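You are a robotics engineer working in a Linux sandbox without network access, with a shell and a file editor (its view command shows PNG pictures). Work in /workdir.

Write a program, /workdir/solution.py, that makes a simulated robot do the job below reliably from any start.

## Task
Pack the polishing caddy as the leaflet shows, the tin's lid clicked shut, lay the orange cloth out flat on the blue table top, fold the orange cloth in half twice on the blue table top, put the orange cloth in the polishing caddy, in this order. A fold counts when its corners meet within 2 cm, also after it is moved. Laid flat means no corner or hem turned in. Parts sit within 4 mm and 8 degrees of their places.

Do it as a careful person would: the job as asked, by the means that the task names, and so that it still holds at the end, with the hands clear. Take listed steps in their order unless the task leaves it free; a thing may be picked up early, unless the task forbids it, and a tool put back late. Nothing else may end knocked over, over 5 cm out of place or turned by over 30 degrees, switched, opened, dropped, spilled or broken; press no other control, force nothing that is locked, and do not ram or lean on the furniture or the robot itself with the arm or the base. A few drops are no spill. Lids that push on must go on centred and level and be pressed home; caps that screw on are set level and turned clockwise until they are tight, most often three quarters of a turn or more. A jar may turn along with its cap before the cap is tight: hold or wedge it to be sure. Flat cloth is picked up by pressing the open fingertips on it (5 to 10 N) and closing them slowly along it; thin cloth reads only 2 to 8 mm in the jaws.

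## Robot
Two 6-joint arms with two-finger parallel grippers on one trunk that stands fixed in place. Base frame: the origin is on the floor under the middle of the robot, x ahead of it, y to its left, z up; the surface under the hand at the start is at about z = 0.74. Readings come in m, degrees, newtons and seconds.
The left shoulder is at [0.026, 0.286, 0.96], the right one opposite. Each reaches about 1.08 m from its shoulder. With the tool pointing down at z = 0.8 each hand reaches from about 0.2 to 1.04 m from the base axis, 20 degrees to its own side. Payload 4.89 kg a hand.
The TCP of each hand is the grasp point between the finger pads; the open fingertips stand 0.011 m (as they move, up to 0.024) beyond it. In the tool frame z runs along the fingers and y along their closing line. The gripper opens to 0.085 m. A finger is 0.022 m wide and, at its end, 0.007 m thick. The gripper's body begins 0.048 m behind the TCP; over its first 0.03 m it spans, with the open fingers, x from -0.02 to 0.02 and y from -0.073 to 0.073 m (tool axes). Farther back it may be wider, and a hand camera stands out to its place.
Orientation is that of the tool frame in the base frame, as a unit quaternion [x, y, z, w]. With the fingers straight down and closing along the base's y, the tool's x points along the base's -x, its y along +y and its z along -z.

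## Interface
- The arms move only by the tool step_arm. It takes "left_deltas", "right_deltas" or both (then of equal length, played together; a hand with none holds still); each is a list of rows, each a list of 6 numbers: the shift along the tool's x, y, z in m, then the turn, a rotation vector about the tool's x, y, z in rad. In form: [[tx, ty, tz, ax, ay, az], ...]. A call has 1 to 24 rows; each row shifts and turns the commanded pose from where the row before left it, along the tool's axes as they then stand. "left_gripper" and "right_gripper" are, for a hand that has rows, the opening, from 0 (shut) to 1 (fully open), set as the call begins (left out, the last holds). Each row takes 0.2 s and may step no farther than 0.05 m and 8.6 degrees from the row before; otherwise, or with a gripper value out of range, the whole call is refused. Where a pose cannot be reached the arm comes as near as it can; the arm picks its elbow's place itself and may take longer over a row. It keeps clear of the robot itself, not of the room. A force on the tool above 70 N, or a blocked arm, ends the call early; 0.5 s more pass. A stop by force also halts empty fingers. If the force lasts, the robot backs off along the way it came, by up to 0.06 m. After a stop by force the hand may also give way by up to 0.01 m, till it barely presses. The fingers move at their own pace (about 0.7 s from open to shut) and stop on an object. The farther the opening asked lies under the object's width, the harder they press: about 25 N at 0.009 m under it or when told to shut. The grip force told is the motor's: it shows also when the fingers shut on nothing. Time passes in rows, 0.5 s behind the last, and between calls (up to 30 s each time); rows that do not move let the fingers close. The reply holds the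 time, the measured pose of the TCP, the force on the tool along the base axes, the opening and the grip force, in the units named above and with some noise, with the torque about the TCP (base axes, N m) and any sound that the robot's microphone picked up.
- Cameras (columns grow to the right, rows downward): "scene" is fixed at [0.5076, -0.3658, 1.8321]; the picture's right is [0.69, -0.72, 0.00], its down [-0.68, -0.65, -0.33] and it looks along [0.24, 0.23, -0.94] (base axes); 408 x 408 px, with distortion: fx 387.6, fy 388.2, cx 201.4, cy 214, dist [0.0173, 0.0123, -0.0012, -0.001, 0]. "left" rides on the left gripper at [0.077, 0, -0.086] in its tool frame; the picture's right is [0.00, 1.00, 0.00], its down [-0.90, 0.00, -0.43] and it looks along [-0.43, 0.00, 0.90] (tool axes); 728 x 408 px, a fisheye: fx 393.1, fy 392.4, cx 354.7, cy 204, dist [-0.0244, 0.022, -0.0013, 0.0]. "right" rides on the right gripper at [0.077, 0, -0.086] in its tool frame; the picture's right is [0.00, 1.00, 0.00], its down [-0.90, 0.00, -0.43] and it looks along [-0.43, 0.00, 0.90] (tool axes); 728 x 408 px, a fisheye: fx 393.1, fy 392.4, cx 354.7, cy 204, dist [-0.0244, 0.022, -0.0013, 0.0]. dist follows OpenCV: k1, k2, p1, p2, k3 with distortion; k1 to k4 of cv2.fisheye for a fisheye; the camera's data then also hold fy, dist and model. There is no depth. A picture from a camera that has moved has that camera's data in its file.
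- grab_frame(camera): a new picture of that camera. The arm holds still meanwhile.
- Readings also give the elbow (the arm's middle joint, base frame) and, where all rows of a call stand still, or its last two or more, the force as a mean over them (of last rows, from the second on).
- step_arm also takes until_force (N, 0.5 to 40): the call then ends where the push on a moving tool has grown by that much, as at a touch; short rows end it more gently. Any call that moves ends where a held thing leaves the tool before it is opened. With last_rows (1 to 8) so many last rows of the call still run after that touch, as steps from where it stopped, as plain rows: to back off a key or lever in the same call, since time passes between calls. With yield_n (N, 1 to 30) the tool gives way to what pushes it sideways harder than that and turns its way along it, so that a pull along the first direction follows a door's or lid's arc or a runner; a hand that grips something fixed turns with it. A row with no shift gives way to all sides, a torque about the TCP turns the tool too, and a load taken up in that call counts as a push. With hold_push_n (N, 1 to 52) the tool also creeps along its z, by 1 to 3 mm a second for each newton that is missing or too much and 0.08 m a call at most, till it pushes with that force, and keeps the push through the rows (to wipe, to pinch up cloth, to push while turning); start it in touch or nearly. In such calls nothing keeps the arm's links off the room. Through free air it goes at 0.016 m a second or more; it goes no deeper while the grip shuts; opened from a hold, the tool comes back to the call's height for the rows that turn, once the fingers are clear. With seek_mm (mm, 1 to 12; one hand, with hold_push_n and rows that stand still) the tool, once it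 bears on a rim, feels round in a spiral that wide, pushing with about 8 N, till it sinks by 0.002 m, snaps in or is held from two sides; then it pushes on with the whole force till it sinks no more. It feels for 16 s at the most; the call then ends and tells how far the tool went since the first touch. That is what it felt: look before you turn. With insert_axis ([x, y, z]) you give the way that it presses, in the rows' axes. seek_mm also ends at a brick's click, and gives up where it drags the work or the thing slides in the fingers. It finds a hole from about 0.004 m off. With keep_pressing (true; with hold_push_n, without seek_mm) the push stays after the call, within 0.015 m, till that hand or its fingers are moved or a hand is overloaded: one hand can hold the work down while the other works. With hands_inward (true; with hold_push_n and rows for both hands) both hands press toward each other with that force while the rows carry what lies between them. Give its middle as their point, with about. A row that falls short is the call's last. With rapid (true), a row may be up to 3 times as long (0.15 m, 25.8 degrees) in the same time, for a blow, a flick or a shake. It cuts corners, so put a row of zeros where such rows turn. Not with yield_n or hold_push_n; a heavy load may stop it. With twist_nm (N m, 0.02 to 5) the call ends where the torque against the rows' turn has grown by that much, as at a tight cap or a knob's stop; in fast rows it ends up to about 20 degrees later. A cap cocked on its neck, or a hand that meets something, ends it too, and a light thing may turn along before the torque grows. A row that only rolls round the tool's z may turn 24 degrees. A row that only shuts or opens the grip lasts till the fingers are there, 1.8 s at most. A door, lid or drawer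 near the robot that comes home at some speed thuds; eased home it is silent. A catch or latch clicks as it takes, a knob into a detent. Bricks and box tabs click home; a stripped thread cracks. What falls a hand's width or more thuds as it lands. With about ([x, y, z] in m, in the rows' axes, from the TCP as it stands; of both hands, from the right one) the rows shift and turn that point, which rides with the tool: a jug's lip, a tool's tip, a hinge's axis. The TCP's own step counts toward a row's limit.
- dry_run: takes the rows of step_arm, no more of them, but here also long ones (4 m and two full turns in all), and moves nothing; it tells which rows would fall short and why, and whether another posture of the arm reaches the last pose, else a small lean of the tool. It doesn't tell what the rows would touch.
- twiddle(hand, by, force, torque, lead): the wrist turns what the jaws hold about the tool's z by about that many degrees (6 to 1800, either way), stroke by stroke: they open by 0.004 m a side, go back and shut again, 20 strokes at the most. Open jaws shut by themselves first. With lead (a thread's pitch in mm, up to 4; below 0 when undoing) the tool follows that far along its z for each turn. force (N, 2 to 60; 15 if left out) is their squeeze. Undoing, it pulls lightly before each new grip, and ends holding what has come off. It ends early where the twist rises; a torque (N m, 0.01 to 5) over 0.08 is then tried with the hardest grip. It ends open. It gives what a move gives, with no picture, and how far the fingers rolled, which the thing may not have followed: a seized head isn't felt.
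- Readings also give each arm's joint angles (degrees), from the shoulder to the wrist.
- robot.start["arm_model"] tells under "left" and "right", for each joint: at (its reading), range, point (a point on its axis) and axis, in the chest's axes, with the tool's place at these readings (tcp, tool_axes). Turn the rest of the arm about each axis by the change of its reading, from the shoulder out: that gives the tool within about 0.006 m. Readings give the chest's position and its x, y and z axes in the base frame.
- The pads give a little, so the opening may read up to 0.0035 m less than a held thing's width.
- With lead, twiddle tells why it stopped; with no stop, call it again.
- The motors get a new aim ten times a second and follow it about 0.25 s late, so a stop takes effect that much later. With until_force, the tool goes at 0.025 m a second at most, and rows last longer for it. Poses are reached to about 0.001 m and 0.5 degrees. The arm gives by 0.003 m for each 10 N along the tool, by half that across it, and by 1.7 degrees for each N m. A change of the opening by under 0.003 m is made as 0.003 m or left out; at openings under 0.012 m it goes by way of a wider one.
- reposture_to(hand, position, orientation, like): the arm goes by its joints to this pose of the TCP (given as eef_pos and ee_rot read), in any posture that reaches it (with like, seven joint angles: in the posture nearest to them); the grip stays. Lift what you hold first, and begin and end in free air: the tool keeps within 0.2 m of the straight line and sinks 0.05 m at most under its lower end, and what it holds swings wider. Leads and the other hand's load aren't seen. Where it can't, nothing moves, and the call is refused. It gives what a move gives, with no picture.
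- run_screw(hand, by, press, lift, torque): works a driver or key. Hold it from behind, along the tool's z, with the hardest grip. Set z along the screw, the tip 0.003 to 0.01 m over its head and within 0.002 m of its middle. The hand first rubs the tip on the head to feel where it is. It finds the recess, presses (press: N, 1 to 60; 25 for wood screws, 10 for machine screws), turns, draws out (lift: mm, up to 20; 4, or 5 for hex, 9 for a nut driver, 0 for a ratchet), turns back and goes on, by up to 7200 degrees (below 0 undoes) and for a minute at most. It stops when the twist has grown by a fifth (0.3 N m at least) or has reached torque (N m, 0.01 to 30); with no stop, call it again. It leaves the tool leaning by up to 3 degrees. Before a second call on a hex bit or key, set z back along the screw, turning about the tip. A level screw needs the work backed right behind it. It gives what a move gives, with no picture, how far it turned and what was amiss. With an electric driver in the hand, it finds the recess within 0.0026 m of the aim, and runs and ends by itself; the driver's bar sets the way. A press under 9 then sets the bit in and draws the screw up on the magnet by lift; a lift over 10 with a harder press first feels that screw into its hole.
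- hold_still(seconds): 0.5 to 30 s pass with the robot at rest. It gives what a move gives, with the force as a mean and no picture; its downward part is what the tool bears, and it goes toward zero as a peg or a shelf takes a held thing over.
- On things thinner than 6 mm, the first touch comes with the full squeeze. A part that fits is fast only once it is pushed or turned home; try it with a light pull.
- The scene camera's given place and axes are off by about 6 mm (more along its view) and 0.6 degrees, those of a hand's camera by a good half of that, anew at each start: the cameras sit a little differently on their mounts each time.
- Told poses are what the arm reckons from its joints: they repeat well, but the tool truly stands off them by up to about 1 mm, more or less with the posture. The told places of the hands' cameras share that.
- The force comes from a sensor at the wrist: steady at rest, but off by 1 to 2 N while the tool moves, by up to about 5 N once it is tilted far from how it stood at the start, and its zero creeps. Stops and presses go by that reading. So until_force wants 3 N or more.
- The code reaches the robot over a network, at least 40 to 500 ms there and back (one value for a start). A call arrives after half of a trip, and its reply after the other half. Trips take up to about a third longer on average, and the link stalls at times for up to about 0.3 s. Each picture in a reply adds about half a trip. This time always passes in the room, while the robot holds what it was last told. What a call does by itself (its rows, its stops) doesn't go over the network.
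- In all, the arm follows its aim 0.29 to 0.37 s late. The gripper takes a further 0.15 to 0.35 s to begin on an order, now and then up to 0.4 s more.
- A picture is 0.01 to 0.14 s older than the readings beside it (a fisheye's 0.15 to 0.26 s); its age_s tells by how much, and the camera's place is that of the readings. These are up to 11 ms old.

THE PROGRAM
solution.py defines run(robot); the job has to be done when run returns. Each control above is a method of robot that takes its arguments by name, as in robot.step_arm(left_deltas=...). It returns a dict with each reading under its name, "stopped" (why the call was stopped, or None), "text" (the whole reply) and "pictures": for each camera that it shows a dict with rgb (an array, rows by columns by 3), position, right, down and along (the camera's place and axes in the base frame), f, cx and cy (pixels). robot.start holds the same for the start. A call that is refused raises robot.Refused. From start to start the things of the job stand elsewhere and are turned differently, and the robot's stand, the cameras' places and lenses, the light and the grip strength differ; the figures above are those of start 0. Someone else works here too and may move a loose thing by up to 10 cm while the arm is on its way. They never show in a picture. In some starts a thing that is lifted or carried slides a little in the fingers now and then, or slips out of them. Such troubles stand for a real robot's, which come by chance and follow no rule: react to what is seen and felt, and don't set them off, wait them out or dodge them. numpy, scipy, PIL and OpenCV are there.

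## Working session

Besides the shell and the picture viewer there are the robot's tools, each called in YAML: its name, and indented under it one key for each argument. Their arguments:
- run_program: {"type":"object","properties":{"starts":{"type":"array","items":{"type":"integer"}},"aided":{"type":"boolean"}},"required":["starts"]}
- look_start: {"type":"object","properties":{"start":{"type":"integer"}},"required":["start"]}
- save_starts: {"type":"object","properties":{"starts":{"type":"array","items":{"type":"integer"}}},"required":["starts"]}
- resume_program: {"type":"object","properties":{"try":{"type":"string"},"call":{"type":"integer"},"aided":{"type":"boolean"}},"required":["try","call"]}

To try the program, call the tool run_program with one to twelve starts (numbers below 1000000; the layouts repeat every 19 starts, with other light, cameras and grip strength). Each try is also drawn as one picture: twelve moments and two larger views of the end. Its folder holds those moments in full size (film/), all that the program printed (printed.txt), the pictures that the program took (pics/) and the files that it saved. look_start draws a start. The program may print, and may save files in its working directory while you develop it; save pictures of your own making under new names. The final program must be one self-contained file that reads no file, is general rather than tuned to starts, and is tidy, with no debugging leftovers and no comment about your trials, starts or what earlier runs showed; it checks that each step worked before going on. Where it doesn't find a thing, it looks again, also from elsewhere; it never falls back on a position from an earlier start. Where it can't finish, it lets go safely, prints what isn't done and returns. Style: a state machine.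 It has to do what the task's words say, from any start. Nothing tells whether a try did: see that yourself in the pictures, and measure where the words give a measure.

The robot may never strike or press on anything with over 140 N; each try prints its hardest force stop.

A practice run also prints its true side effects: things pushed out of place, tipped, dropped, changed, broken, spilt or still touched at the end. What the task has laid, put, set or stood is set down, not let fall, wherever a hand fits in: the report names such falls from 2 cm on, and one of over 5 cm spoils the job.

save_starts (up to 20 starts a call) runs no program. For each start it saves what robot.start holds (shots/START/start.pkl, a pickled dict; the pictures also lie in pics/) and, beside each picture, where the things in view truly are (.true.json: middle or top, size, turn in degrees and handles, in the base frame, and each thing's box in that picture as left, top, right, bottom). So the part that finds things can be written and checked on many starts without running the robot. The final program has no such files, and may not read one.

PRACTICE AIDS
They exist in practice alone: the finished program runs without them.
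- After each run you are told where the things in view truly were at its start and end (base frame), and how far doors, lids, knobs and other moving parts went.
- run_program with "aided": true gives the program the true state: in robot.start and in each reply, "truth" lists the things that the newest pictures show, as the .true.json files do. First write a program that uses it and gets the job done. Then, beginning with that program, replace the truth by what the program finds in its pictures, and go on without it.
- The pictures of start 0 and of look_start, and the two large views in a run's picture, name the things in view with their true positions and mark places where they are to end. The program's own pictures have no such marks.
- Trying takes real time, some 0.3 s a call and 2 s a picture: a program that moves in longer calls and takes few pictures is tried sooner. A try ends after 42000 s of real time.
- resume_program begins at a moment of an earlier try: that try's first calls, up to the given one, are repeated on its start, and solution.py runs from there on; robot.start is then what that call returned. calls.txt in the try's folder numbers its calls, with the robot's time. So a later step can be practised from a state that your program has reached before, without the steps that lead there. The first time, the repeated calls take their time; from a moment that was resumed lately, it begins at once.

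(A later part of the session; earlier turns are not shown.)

```bash
cd /workdir && cat src/motion.py && cat dev/sim.py
```

```text
"""Packs the polishing caddy, lays the cloth flat, folds it twice and lays it in the caddy's tray."""
import re
from collections import Counter, namedtuple
from copy import copy
from itertools import combinations, product

import cv2
import numpy as np
from scipy.optimize import least_squares
from scipy.spatial.transform import Rotation

X, Y, Z = np.eye(3)
HANDS = ("left", "right")
TABLE = 0.74                      # height of the table top
FULL = 0.085                      # widest opening of the jaws
TIP = 0.0245                      # how far the shut fingertips stand beyond the TCP
DOWN = np.diag([-1.0, 1.0, -1.0])


class Trouble(Exception):
    """A step did not work out."""


# ---------------------------------------------------------------- geometry
# A pose is [x, y, z, yaw, lean_x, lean_y]: the TCP, the roll about the fingers and how many
# degrees the fingers lean from straight down toward the base's x and y.

def norm(v):
    return np.linalg.norm(v, axis=-1)


def unit(v):
    return np.asarray(v, float) / norm(v)


def at(v, z):
    return np.array([v[0], v[1], z], float)


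def flat(v):
    return at(v, 0.0)


def heading(v):
    return np.degrees(np.arctan2(v[1], v[0]))


def toward(angle):
    return np.array([np.cos(np.radians(angle)), np.sin(np.radians(angle)), 0.0])


def wrap(angle, period=360.0):
    return (angle + period / 2) % period - period / 2


def spin(degrees):
    return cv2.Rodrigues(np.radians(np.asarray(degrees, float)))[0]


def turn(angle):
    return spin(Z * angle)


def tip_reach(opening):
    """How far the fingertips stand beyond the TCP at this opening."""
    return TIP - 0.057 * (0.9956 - np.sqrt(1 - (opening / 0.114 - 0.094) ** 2))


def axes(pose):
    return spin([pose[5], -pose[4], 0.0]) @ turn(pose[3]) @ DOWN


def pose_at(point, yaw=0.0, lean=(0.0, 0.0), back=0.0):
    """The pose whose TCP stands `back` behind the point."""
    pose = np.array([*point, yaw, lean[0], lean[1]], float)
    pose[:3] -= axes(pose)[:, 2] * back
    return pose


def pose_of(point, frame, near_yaw, back=0.0):
    """As pose_at, for tool axes given as a matrix."""
    side = np.hypot(*frame[:2, 2])
    lean = frame[:2, 2] * np.degrees(np.arctan2(side, -frame[2, 2])) / max(side, 1e-9)
    yaw = heading((spin([-lean[1], lean[0], 0.0]) @ frame @ DOWN)[:, 0])
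    return pose_at(point, near_yaw + wrap(yaw - near_yaw), lean, back)


def leaning(point, yaw, lean, back=0.0):
    """A pose that leans about the closing line of the fingers."""
    return pose_at(point, yaw, toward(yaw) * lean, back)


def lean_of(pose):
    return pose[4:] @ toward(pose[3])[:2]


def shifted(pose, by):
    return np.r_[pose[:3] + by, pose[3:]]


def raised(pose, z):
    """The pose, lifted to the height z if it is lower."""
    return shifted(pose, Z * max(0.0, z - pose[2]))


def placed(points, pose):
    """From tool axes to the base frame."""
    return pose[:3] + points @ axes(pose).T


def box_points(xs, ys, zs):
    return np.stack(np.meshgrid(xs, ys, zs), -1).reshape(-1, 3)


def hand_points(opening):
    """Points on the outside of the fingers, the gripper, its camera and the wrist, in tool axes."""
    half, tip = opening / 2, tip_reach(opening)
    side = np.vstack([box_points([-0.011, 0, 0.011], [half, half + 0.008], [tip, tip - 0.018]),
                      box_points([-0.014, 0.014], [half, half + 0.02], [tip - 0.038]),
                      box_points([-0.02, 0, 0.02], [0.02, 0.035, 0.05 + half / 2], [-0.04, -0.07])])
    ring = np.array([toward(a) for a in range(0, 360, 30)])
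    return np.vstack([side, side * [1, -1, 1],
                      box_points([0.058, 0.077, 0.096], [-0.018, 0.018], [-0.068, -0.1]),
                      box_points([-0.06], [-0.025, 0.025], [-0.08, -0.13]),
                      *[ring * r - Z * z for r, z in ((0.04, 0.078), (0.045, 0.13), (0.06, 0.19), (0.065, 0.26))]])


def clearance(points, posts):
    """Least gap between points and upright posts, given as rows of x, y, radius and top."""
    if not len(posts):
        return 1.0
    beside = norm(points[:, None, :2] - posts[:, :2]) - posts[:, 2]
    return np.maximum(beside, points[:, None, 2] - posts[:, 3]).min()


# ---------------------------------------------------------------- the arms

BOWL = np.array([-Z] + [toward(a) * r - Z * np.sqrt(1 - r * r) for a in range(0, 360, 60) for r in (0.7, 1.0)])


class Reach:
    """Tells from the arm's model whether it can take a pose, and where its wrist then is."""

    def __init__(self, start, hand):
        model = start["arm_model"][hand]
        p, normal = np.array(model["point"]), np.array(model["axis"][1])
        span = lambda a, b: norm((a - b) - normal * ((a - b) @ normal))
        self.base = p[0] + start["chest position"]
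        self.offset, self.forearm_offset = (p[5] - p[0]) @ normal, (p[4] - p[0]) @ normal
        self.length = span(p[3], p[1]) + span(p[4], p[3])
        self.link = span(at(p[6], p[5][2]), p[5])
        self.hand = p[5][2] - model["tcp"][2]

    def posture(self, pose):
        """The wrist seen from the shoulder, the heading of the arm's plane and the way of the wrist's link."""
        z = axes(pose)[:, 2]
        wrist = pose[:3] - self.hand * z - self.base
        plane = heading(wrist) - np.degrees(np.arcsin(np.clip(self.offset / np.hypot(*wrist[:2]), -1, 1)))
        return wrist, plane, unit(-z[2] * toward(plane) + (z @ toward(plane)) * Z)

    def spare_length(self, wrist, plane, link):
        end = wrist - self.link * link
        return self.length - np.hypot(end @ toward(plane), end[2])

    def spare(self, pose):
        """Length that the arm has to spare at this pose; below zero as well if the wrist cannot roll so far."""
        x, _, z = axes(pose).T
        wrist, plane, link = self.posture(pose)
        roll = np.degrees(np.arctan2(np.cross(link, x) @ z, -link @ x))
        roll = pose[3] - plane + wrap(roll - pose[3] + plane)
        return min(self.spare_length(wrist, plane, link), (170 - abs(roll)) * 0.002, np.hypot(*wrist[:2]) - 0.22)

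    def nearest(self, pose):
        """The pose, drawn toward the shoulder if it is too far out."""
        lack = max(0.0, 0.015 - self.spare_length(*self.posture(pose)))
        return shifted(pose, unit(flat(self.base - pose[:3])) * lack * 1.2)

    def wrist_points(self, pose):
        """Points on the underside of the wrist's housings, which hang low when the hand is slanted."""
        wrist, plane, link = self.posture(pose)
        side = toward(plane + 90) * (self.forearm_offset - self.offset)
        end = wrist + self.base - self.link * link
        middles = np.array([end + side * k for k in (0.9, 0.45, 0.0)] + [end + link * self.link * k for k in (0.6, 1.2)])
        return np.vstack([(middles[:, None] + 0.05 * BOWL).reshape(-1, 3), end + side + 0.07 * BOWL])


class Arms:
    """Moves the hands through poses in the base frame and keeps the newest readings."""

    def __init__(self, robot):
        self.robot, self.last = robot, robot.start
        self.reach = {h: Reach(robot.start, h) for h in HANDS}
        self.aim = {h: np.zeros(6) for h in HANDS}
        self.aim = {h: self.measured(h) for h in HANDS}
        self.adrift = set()       # hands whose aim is only estimated, after a stop or a push
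        self.clicked = False

    def take(self, reply):
        self.last = reply
        self.clicked |= bool(re.search("heard:.*(snap|click)", reply["text"]))

    def measured(self, hand):
        frame = Rotation.from_quat(self.last[hand + "_ee_rot"]).as_matrix()
        return pose_of(self.last[hand + "_eef_pos"], frame, self.aim[hand][3])

    def force(self, hand):
        return np.array(self.last[hand + "_ft_force"])

    def width(self, hand):
        return self.last[hand + "_width"]

    def path(self, waypoints, step, angle):
        now = {h: self.aim[h] for h in waypoints[0]}
        path = {h: [] for h in now}
        for goal in waypoints:
            count = max(max(norm((goal[h] - now[h])[:3]) / step, norm((goal[h] - now[h])[3:]) / angle) for h in now)
            for h in now:
                path[h] += list(np.linspace(now[h], goal[h], max(1, int(np.ceil(count - 1e-6))) + 1)[1:])
            now = goal
        return path

    def rows(self, hand, poses):
        return [[*map(float, axes(a).T @ (b - a)[:3]), *map(float, Rotation.from_matrix(axes(a).T @ axes(b)).as_rotvec())]
                for a, b in zip([self.aim[hand]] + poses, poses)]

    def move(self, *waypoints, step=0.048, angle=8.0, grip=None, **options):
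        """Goes through waypoints ({hand: pose}). Returns False if the robot stopped it on the way."""
        path = self.path(waypoints, step, angle)
        for first in range(0, len(next(iter(path.values()))), 24):
            part = {h: poses[first:first + 24] for h, poses in path.items()}
            orders = {h + "_deltas": self.rows(h, poses) for h, poses in part.items()}
            if grip is not None:
                orders.update({h + "_gripper": float(np.clip(grip / FULL, 0, 1)) for h in part})
            self.take(self.robot.step_arm(**orders, **options))
            short = "out of reach" in self.last["text"]
            for h, poses in part.items():
                self.keep_track(h, poses[-1], short or self.last["stopped"], "hold_push_n" in options)
            if short:
                raise Trouble("an arm could not reach a pose")
            if self.last["stopped"]:
                return False
        return True

    def keep_track(self, hand, goal, cut_short, pushed):
        """Works out where the hand is commanded to be: a stop or a push leaves that off the goal."""
        self.aim[hand] = goal
        seen, give = self.measured(hand), 0.0003 * self.force(hand)
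        loaded = norm(self.force(hand)) > 3
        if cut_short:
            turned = norm((seen - goal)[3:]) > 1.5
            self.aim[hand] = shifted(seen if turned else np.r_[seen[:3], goal[3:]], -give * loaded)
            self.adrift.add(hand)
        elif pushed:
            along = axes(seen)[:, 2]
            self.aim[hand] = shifted(goal, along * (((seen - goal)[:3] - give) @ along))
            self.adrift.add(hand)

    def rest(self):
        """Waits till the hands are at rest; those in free air then take their aim from where they stand."""
        self.take(self.robot.hold_still(seconds=0.5))
        for hand in [h for h in self.adrift if norm(self.force(h)) < 3]:
            self.aim[hand] = np.r_[self.measured(hand)[:3], self.aim[hand][3:]]
            self.adrift.remove(hand)

    def go(self, *waypoints, **options):
        """A move through free air, which nothing should stop."""
        if not self.move(*waypoints, **options):
            raise Trouble(self.last["stopped"])

    def stay(self, hands, rows=1, **options):
        return self.move(*[{h: self.aim[h] for h in hands}] * rows, **options)

    def nudge(self, hands, by, **options):
        return self.move({h: shifted(self.aim[h], by) for h in hands}, **options)
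"""Kinematic world with perception stubbed by the truth: catches Python errors and planning dead ends."""
import sys,pickle,os,time; sys.path.insert(0,'/workdir'); os.chdir('/workdir')
from tools_tab import truth
for _f in 'motion pack vision finders scene packing folding job'.split(): exec(compile(open(f'/workdir/src/{_f}.py').read(),f'/workdir/src/{_f}.py','exec'))
class World:
    class Refused(Exception): pass
    def __init__(s,n):
        s.n=n; os.chdir('/workdir'); s.start=pickle.load(open(f'shots/{n}/start.pkl','rb')); T=s.T=truth(n); os.chdir('/workdir/tmp')
        s.st=dict(s.start); s.t=0; s.held={}; s.reach={h:Reach(s.start,h) for h in HANDS}; s.yaw={h:0 for h in HANDS}; s.least=(1,); s.pics=0
        s.parts={k:Fit(np.array(T[k]['centre'])-Z*PARTS[k].height/2,np.eye(3),1,99) for k in PARTS}
        for k,p in s.parts.items(): p.origin[2]=TABLE
        K=T['polishing caddy']; s.caddy=np.array([*K['centre'][:2],K['yaw']]); s.edge=T['blue table top_top']['top'][0]-0.4
        s.cloth=np.array(T['orange cloth']['corners']); s.cloth[:,2]=TABLE+0.003
    def pose(s,h):
        p=pose_of(s.st[h+'_eef_pos'],Rotation.from_quat(s.st[h+'_ee_rot']).as_matrix(),s.yaw[h]); s.yaw[h]=p[3]; return p
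    def step_arm(s,**k):
        s.st=dict(s.st); n=0; s.st['stopped']=None; s.st['text']=''
        import json; json.dumps(k)
        for h in HANDS:
            if h+'_deltas' not in k: continue
            p=np.array(s.st[h+'_eef_pos']); Q=Rotation.from_quat(s.st[h+'_ee_rot']); rows=k[h+'_deltas']; n=len(rows); assert 1<=n<=24
            if h+'_gripper' in k:
                w=k[h+'_gripper']*FULL
                if h in s.held and w>PARTS[s.held[h][0]].width: 
                    name=s.held.pop(h)[0]
                if h not in s.held:
                    for name,f in s.parts.items():
                        if name==s.job.name and s.state=='fetch' and norm(f.origin-p)<0.07 and w<PARTS[name].width<s.st[h+'_width']: s.held[h]=(name,Q.inv().apply(f.origin-p),Q.as_matrix().T@f.frame)
                s.st[h+'_width']=PARTS[s.held[h][0]].width if h in s.held else max(w,0.004*(s.state in('spread','fold_once','fold_again','take_packet')))
            for r in rows:
                assert norm(np.array(r[:3]))<=0.05 and np.degrees(norm(np.array(r[3:])))<=8.6,r
                p=p+Q.apply(r[:3]); Q=Q*Rotation.from_rotvec(r[3:]); s.st[h+'_eef_pos']=p; s.st[h+'_ee_rot']=Q.as_quat()
                s.least=min(s.least,(round(s.reach[h].spare(s.pose(h)),3),s.state,h))
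                if h in s.held:
                    name,o,f=s.held[h]; foot=p+Q.apply(o); floor=seat(s.caddy,name)[2] if norm(flat(foot-seat(s.caddy,name)))<0.003 else TABLE
                    if 'until_force' in k and foot[2]<floor: p[2]+=floor-foot[2]; foot[2]=floor; s.st['stopped']='force'
                    s.parts[name]=Fit(foot,Q.as_matrix()@f,1,99)
                    if s.st['stopped']: break
        if k.get('hold_push_n',0)>40: s.st['text']='heard: snap'
        s.t+=n*0.2+0.8; s.st['clock']=round(s.t,1)
        return s.st
    def grab_frame(s,camera): s.pics+=1; s.t+=0.5; return {'pictures':s.start['pictures'],'text':'','stopped':None}
    def hold_still(s,seconds): s.t+=0.8; s.st=dict(s.st,text='',stopped=None); return s.st
calibrate=lambda v:np.zeros(6)
balance=lambda v:np.ones(3)
fit_seat=lambda v,c,name:W.parts[name]._replace(share=float(norm(W.parts[name].origin-seat(c,name))<0.004))
def fit_held(view,name,pose,grip,loose): return W.parts[name]
find_edge=lambda v:W.edge
LEAF=pickle.load(open('/workdir/tmp/leaflets.pkl','rb'))
def find_leaflet(v,e):
    if W.n%19 in LEAF: return LEAF[W.n%19][-1]
    L=W.T.get('caddy leaflet')
    return np.vstack([as_posts(outline(rectangle(-.21,.21,-d,d,z),0.03)@turn(L['yaw']).T+flat(L['centre']),0.01) for d,z in((.09,.80),(.06,.89),(.03,1.0))]) if L else np.zeros((0,4))
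fit_caddy=find_caddy=lambda *a:Fit(at(W.caddy,TABLE),turn(W.caddy[2]),1,99)
refit=find_part=lambda v,name,*a:W.parts[name]
fit=lambda v,p,o,f,*a:Fit(o,f,1,99)
def find_cloth(v,m,*a):
    z=TABLE+0.003; h=CLOTH/2; box=lambda c,a,b,w=0:rectangle(-a,a,-b,b,0)@turn(w).T+at(c,z); st=W.state; J=W.job
    if st=='spread': W.cloth=box(m,h,h)
    if st=='pull_strip' or st=='fold_once' and J.shape==STRIP: W.cloth=box(m,h+.0035,h/2)+X*.0095*(st=='pull_strip')
    if st=='fold_again': W.cloth=box(m,h/2,h/2)
    if st=='swing_packet': W.cloth=box(m,h/2,h/2,-150+135)
    if st=='check_all': W.cloth=box(on_caddy(W.caddy,[0,TRAY,0]),h/2,h/2,W.caddy[2])
    return Cloth(W.cloth,W.cloth,cv2.contourArea(W.cloth[:,:2].astype(np.float32)),True)
_m=Job.margin
def margin(J,*a):
    r=_m(J,*a); W.trace.append('%.0f'%(r*1000)) if W.state=='lay_packet' else 0; return r
Job.margin=margin
def play(n,setup=None):
    global W
    W=World(n); J=W.job=Job(W); state='survey'; W.trace=[]
    if setup: setup(W)
    for _ in range(60):
        W.state=state; t=time.process_time(); nxt=getattr(J,state)(); dt=time.process_time()-t
        W.trace.append(state[:6]+(J.plan.hand[0].upper()+'%d'%lean_of(J.plan.pick) if state=='fetch' and nxt!='inspect_cloth' else '')+('(%.1fs)'%dt if dt>1 else '')+('[%d,%d,%d]'%(J.clamp.roll,J.angle,J.plan_lay([J.clamp])[3]) if state=='lay_packet' else '')); state=nxt
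        if state is None: break
    print(n,'edge %.2f'%W.edge,'t',round(W.t),'pics',W.pics,W.least,J.undone(),' '.join(t for t in W.trace if not t.startswith(('check_','insert','press','survey')) or '(' in t))
if __name__=='__main__':
    for n in map(int,sys.argv[1:]):
        try: play(n)
        except Exception:
            import traceback; print(n,W.trace,traceback.format_exc()[-700:])
```

```bash
cd /workdir && cat src/scene.py src/pack.py && cat dev/hook.py
```

```text
# ---------------------------------------------------------------- what is where

class Scene:
    """What is known of the things on the table."""

    def __init__(self):
        self.edge = self.caddy = self.cloth = None
        self.leaflet = np.zeros((0, 4))
        self.parts, self.packed = {}, []

    def loose(self):
        return [name for name in PARTS if name not in self.packed]

    def support(self, point):
        """The height at which a thing would stand at this point."""
        x, y, _ = flat(point - self.caddy) @ turn(self.caddy[2])
        if abs(x) < 0.11 and abs(y) < 0.14:
            return FLOOR if y < 0.07 else BLOCK
        return TABLE + 0.004 * (cv2.pointPolygonTest(self.cloth.corners[:, :2].astype(np.float32), tuple(point[:2]), False) > 0)

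    def in_seat(self, name):
        place = self.parts.get(name, NOTHING)
        return abs(place.origin - seat(self.caddy, name)).max() < 0.0048 and upright(place)

    def place_caddy(self, found):
        self.caddy = at(found.origin, heading(found.frame[:, 0]))
        self.parts.update({name: Fit(seat(self.caddy, name), np.eye(3), 0, 0) for name in self.packed})

    def update_caddy(self, views):
        """Takes the caddy's place from these pictures. False if they do not show it."""
        for view, name in product(views, self.packed):
            view.hide(body(name, self.parts[name]))
        if self.caddy is None:
            found = find_caddy(views, self.edge, self.packed)
        else:
            found = fit_caddy(views, self.caddy, self.packed)
            if not sure(found, 0.66):
                maybe_filled = self.packed + self.loose()[:1]
                found = max(found, find_caddy(views, self.edge, maybe_filled, self.caddy), key=lambda f: f.count * f.share ** 2)
        if sure(found):
            self.place_caddy(found)
        return sure(found)

    def update_part(self, views, name):
        """Takes a loose part's place from these pictures. False if they do not show it."""
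        searches = [(lambda: fit_seat(views, self.caddy, name), 0.48, name == self.loose()[0]),
                    (lambda: refit(views, name, self.parts[name]), 0.72, name in self.parts),
                    (lambda: find_part(views, name, self), 0.6, True)]
        for search, share, fitting in searches:
            found = search() if fitting else NOTHING
            if sure(found, share):
                self.parts[name] = found
                return True
        return False

    def tray_rim(self):
        return outline(on_caddy(self.caddy, rectangle(-0.1075, 0.1075, -0.138, 0.0685, RIM)), 0.006)

    def in_tray(self, points, slack):
        offsets = (points - on_caddy(self.caddy, [0, TRAY, 0])) @ turn(self.caddy[2])
        return (abs(offsets[..., :2]) < np.add([0.105, 0.101], slack)).all()

    def posts(self, *but):
        """Everything that the hands keep clear of, but for the things named."""
        rows = [self.leaflet]
        for name, place in self.parts.items():
            if name not in but:
                radius, axis = PARTS[name].width / 2, place.frame[:, 2]
                line = np.linspace(place.origin, place.origin + axis * PARTS[name].height, 5)
                rows.append(as_posts(line + Z * radius * norm(axis[:2]), radius))
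        if "caddy" not in but:
            block = outline(on_caddy(self.caddy, rectangle(-0.105, 0.105, 0.075, 0.135, BLOCK - 0.002)))
            rows += [as_posts(self.tray_rim(), 0.002), as_posts(block, 0.005)]
        if "cloth" not in but:
            rows.append(as_posts(outline(self.cloth.corners + Z * 0.003), 0.003))
        return np.vstack(rows)

    def bare_spots(self, name, room):
        """Places on the table with this much room around them, those on the part's way to its well first."""
        posts, found = self.posts(name), []
        for spot in box_points(self.edge + np.arange(0.06, 0.37, 0.03), np.arange(-0.45, 0.46, 0.03), [TABLE]):
            gap = clearance(spot[None], posts)
            if gap > room and self.support(spot) == TABLE:
                way = norm(spot - self.parts[name].origin) + norm(spot - seat(self.caddy, name))
                found.append((way + 0.01 / min(gap - room + 0.02, 0.06), spot))
        return [spot for _, spot in sorted(found, key=lambda pair: pair[0])]


# ---------------------------------------------------------------- looking and getting about

OTHER = {"left": "right", "right": "left"}
PARK = {"left": pose_at([0.42, 0.58, 1.0]), "right": pose_at([0.50, -0.45, 1.0])}
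CRUISE = TABLE + 0.19             # a hand at this height passes over everything but the leaflet


def overlook(point, height, yaw, lean=0):
    """The pose at which a hand's camera, this far from a point of the table, has it in the middle of its free view."""
    pose = leaning(at(point, TABLE), yaw, lean)
    return shifted(pose, -axes(pose) @ [0.077 - 0.34 * height, 0, height - 0.086])


class Worker:
    """What all the steps share."""

    def __init__(self, robot):
        self.robot, self.arms, self.scene = robot, Arms(robot), Scene()
        self.cameras = {}         # for each hand, its camera's mount and gains

    def look(self, hand, hide=True):
        self.arms.rest()
        view = View(self.robot.grab_frame(camera=hand)["pictures"][hand], **self.cameras.get(hand, {}))
        if hide:
            view.hide_fingers(self.arms.measured(hand), self.arms.width(hand))
        return view

    def gap(self, hand, pose, hull, posts):
        """Room between the posts and the hand with its wrist, and between the table and the wrist."""
        wrist = self.arms.reach[hand].wrist_points(pose)
        near = posts[norm(posts[:, :2] - pose[:2]) < 0.5]
        over_table = np.maximum(wrist[:, 2] - TABLE, self.scene.edge - wrist[:, 0])
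        return min(clearance(np.vstack([placed(hull, pose), wrist]), near), over_table.min())

    def margin(self, waypoints, opening, *but):
        """The least room or spare reach on the way through these waypoints."""
        hull, posts = hand_points(opening), self.scene.posts("cloth", *but)
        return min(min(self.arms.reach[h].spare(pose), self.gap(h, pose, hull, posts)) for w in waypoints for h, pose in w.items())

    def hop(self, goals, grip=FULL):
        """Takes empty hands up, across and down to new poses."""
        arms = self.arms
        above = lambda poses: {h: arms.reach[h].nearest(raised(pose, CRUISE)) for h, pose in poses.items()}
        low = {h: arms.aim[h] for h in goals if arms.aim[h][2] < CRUISE - 0.005}
        if low:
            arms.go(above(low))
        arms.go(above(goals), grip=grip)
        if any(pose[2] < CRUISE for pose in goals.values()):
            arms.go(goals, step=0.025)

    def park(self, *hands):
        away = [h for h in hands if norm(self.arms.aim[h] - PARK[h]) > 0.01]
        if away:
            self.hop({h: PARK[h] for h in away})

    def view_cloth(self, middle, height, yaw):
        """Finds the cloth with the left hand's camera, from more sides if some of it is out of sight."""
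        views = []
        self.park("right")
        for rise, twist in ((0.0, 0), (0.04, 0), (0.04, 60), (0.08, -60)):
            self.hop({"left": overlook(middle, min(height + rise, 0.5), yaw + twist)})
            views.append(self.look("left"))
            cloth = find_cloth(views, middle)
            if cloth and cloth.whole:
                self.scene.cloth = cloth
                return cloth
            if cloth:
                middle = cloth.corners.mean(0)
        raise Trouble("the cloth is not in sight")


# ---------------------------------------------------------------- the things

# width, height: of the part; grip: height of the fingertips over its foot; well: where it goes along the row
Part = namedtuple("Part", "width height grip well")
PARTS = {"wax tin": Part(0.054, 0.034, 0.020, -0.070),         # in the leaflet's order
         "wax tin lid": Part(0.056, 0.013, 0.002, -0.070),
         "polish bottle": Part(0.038, 0.096, 0.034, -0.010),
         "tire shine bottle": Part(0.032, 0.086, 0.029, 0.041),
         "glass cleaner bottle": Part(0.026, 0.076, 0.028, 0.0865)}
TIN, LID = list(PARTS)[:2]
WELL_ROW, TRAY = 0.1055, -0.035   # the caddy's own y of its wells and of its tray's middle
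FLOOR, BLOCK, RIM = TABLE + 0.004, TABLE + 0.020, TABLE + 0.030
CLOTH = 0.312                     # length of the cloth's sides


def on_caddy(caddy, points):
    """From the caddy's own x and y, and a height, to the base frame. caddy is [x, y, yaw]."""
    return np.asarray(points, float) @ turn(caddy[2]).T + flat(caddy)


def seat(caddy, name):
    return on_caddy(caddy, [PARTS[name].well, WELL_ROW, FLOOR + (0.0235 if name == LID else 0.0)])


def outline(corners, gap=0.012):
    return np.vstack([np.linspace(a, b, int(norm(b - a) / gap) + 2) for a, b in zip(corners, np.roll(corners, -1, 0))])


def rectangle(x0, x1, y0, y1, z):
    return np.array([[x0, y0, z], [x1, y0, z], [x1, y1, z], [x0, y1, z]])


def as_posts(points, radius):
    return np.insert(np.reshape(points, (-1, 3)), 2, radius, axis=1)


import pickle, traceback, time, sys
_f=open('log.txt','w')
def _r(x):
    if isinstance(x,np.ndarray): return np.round(x,4).tolist()
    if isinstance(x,(float,np.floating)): return round(float(x),4)
    return x
def log(*a): print(*map(_r,a),file=_f,flush=True)
def mm(v): return np.round(np.asarray(v)*1000,1).tolist()
def things(r): return {x['name']+('_top' if 'top' in x else ''):x for x in (r.get('truth') or [])}
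class Spy:
    def __init__(s,robot): s.r=robot; s.start=robot.start; s.Refused=robot.Refused; s.n=0; s.last=robot.start; s.T=things(robot.start); s.calls=0; s.job=None; s.state=''
    def who(s):
        f=sys._getframe(2)
        while f.f_code.co_name in('move','go','stay','nudge','rest','look','<lambda>','<listcomp>','<dictcomp>','note','step_arm','hold_still'): f=f.f_back
        return f.f_code.co_name
    def note(s,L,k,hs):
        s.last=L; s.calls+=1; s.T.update(things(L))
        if L['clock']>LIMIT: log('!! TIME LIMIT'); raise KeyboardInterrupt
        notes=[l[:200] for l in L['text'].split('\n') if l and not l.startswith(('left_','right_','clock','chest','stops so','hardest')) and 'joints allow' not in l and 'mean' not in l]
        if hs or notes: log(f'#{s.calls} t{L["clock"]}',s.who(),hs and len(k[hs[0]+'_deltas']),{a:(round(float(v),2) if isinstance(v,float) else v) for a,v in k.items() if 'deltas' not in a and 'axis' not in a},*[f"{h[0]} {L[h+'_eef_pos']} F{L[h+'_ft_force']} w{L[h+'_width']}" for h in hs],*notes)
        if hs and s.state in CLOTHY and 'orange cloth' in s.T: s.cloth('  c')
        return L
    def cloth(s,tag):
        c=s.T['orange cloth']; C=np.array(c['own_corners'])
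        log(tag,'own',np.round(C*1000).astype(int).tolist(),'open',c['lies_open'],'top',c['top_z'],'gap',int(1000*max(norm(a-b) for a in C for b in C)))
    def step_arm(s,**k): return s.note(s.r.step_arm(**k),k,[h for h in HANDS if h+'_deltas' in k])
    def hold_still(s,**k): return s.note(s.r.hold_still(**k),k,[])
    def grab_frame(s,camera):
        r=s.r.grab_frame(camera=camera); s.calls+=1; s.T.update(things(r))
        d=dict(r['pictures'][camera]); d['truth']=things(r); d['all']=dict(s.T); d['reading']={k:v for k,v in s.last.items() if k not in('pictures','truth','text','arm_model')}
        d.update(s.job.cameras.get(camera,{}))
        name=f'p{s.n:02d}_{s.state}_{camera[0]}'; cv2.imwrite(name+'.png',np.asarray(d.pop('rgb'))[...,::-1]); pickle.dump(d,open(name+'.pkl','wb')); s.n+=1
        log(f'#{s.calls} pic',name)
        return r
CLOTHY=('fold_again','swing_packet','take_packet','lay_packet')
def report(J,spy):
    S,T=J.scene,spy.T
    if S.caddy is not None and 'polishing caddy' in T:
        K=T['polishing caddy']; log('   caddy',S.caddy,'err',mm(S.caddy[:2]-K['centre'][:2]),wrap(S.caddy[2]-K['yaw']))
        for n in PARTS:
            if n in S.parts and n in T and (n==J.name or spy.state in('survey','check_all')) and not(spy.state!='check_all' and spy.state.endswith(('cloth','spread','once','strip','again','packet'))):
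                p=held_place(J.arms.measured(J.plan.hand),J.grip) if n==J.name and J.grip is not None else S.parts[n]
                log('   ',n,T[n]['centre'],'tilt',T[n].get('tilt'),'err',mm(p.origin+p.frame[:,2]*PARTS[n].height/2-T[n]['centre']),'off seat',mm(T[n]['centre']-seat(np.array([*K['centre'][:2],K['yaw']]),n)-Z*PARTS[n].height/2) if spy.state.startswith(('check','insert','press')) else '')
    if spy.state in('survey','fetch') and J.plan: log('   plan',*J.plan)
    if S.cloth and spy.state not in('fetch','set_down','insert','check_seat','press_lid'):
        log('   seen',np.round(S.cloth.corners[:,:2]*1000).astype(int).tolist(),'area',S.cloth.area,'edge',S.edge,'shape',J.shape)
        if 'orange cloth' in T:
            O=np.array(T['orange cloth']['corners'])[:,:2]; log('   err',[mm(c-O[np.argmin(norm(O-c))]) for c in S.cloth.corners[:,:2]]); spy.cloth('   CLOTH')
def _wrap(name):
    f=getattr(Job,name)
    def g(J,*a,**k):
        spy=J.robot
        if a or k: return f(J,*a,**k)
        spy.job=J; spy.state=name; log('==',name,J.name if name in('set_down','insert','check_seat') else '','call',spy.calls); t=time.process_time()
        try: out=f(J)
        except Exception as e:
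            log('!! TROUBLE',repr(e) if isinstance(e,Trouble) else traceback.format_exc()[-900:]); raise
        finally:
            try: report(J,spy)
            except Exception: log('report',traceback.format_exc()[-300:])
        log('   ->',out,'cpu',round(time.process_time()-t,1))
        return None if out in STOP_AT else out
    setattr(Job,name,g)
STOP_AT=(); LIMIT=900
for _n in 'survey fetch set_down insert check_seat press_lid inspect_cloth spread fold_once pull_strip fold_again swing_packet take_packet carry_packet lay_packet check_all recover'.split(): _wrap(_n)
def _logged(cls,name,fmt):
    f=getattr(cls,name)
    def g(*a,**k):
        out=f(*a,**k); log('   .',name,*fmt(a,out)); return out
    setattr(cls,name,g)
_logged(Job,'lower',lambda a,o:[mm(o)])
_logged(Job,'seen_grip',lambda a,o:[mm(o[:3]),o[3]])
_logged(Job,'hook_lid',lambda a,o:[mm(o)])
_logged(Job,'sink',lambda a,o:[mm(o)])
_logged(Scene,'update_part',lambda a,o:[a[2],o,*([a[0].parts[a[2]].origin,round(float(a[0].parts[a[2]].frame[2,2]),3),round(a[0].parts[a[2]].share,2),a[0].in_seat(a[2])] if o else [])])
_logged(Job,'hem_middles',lambda a,o:[mm(o['right'][:2]),mm(o['left'][:2])])
_logged(Job,'margin',lambda a,o:[o])
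_logged(Job,'plan_lay',lambda a,o:[o[0].roll,*o[1:]])
_logged(Scene,'update_caddy',lambda a,o:[o,a[0].caddy])
def run(robot):
    try: Job(Spy(robot)).run()
    except KeyboardInterrupt: print('time limit')
```

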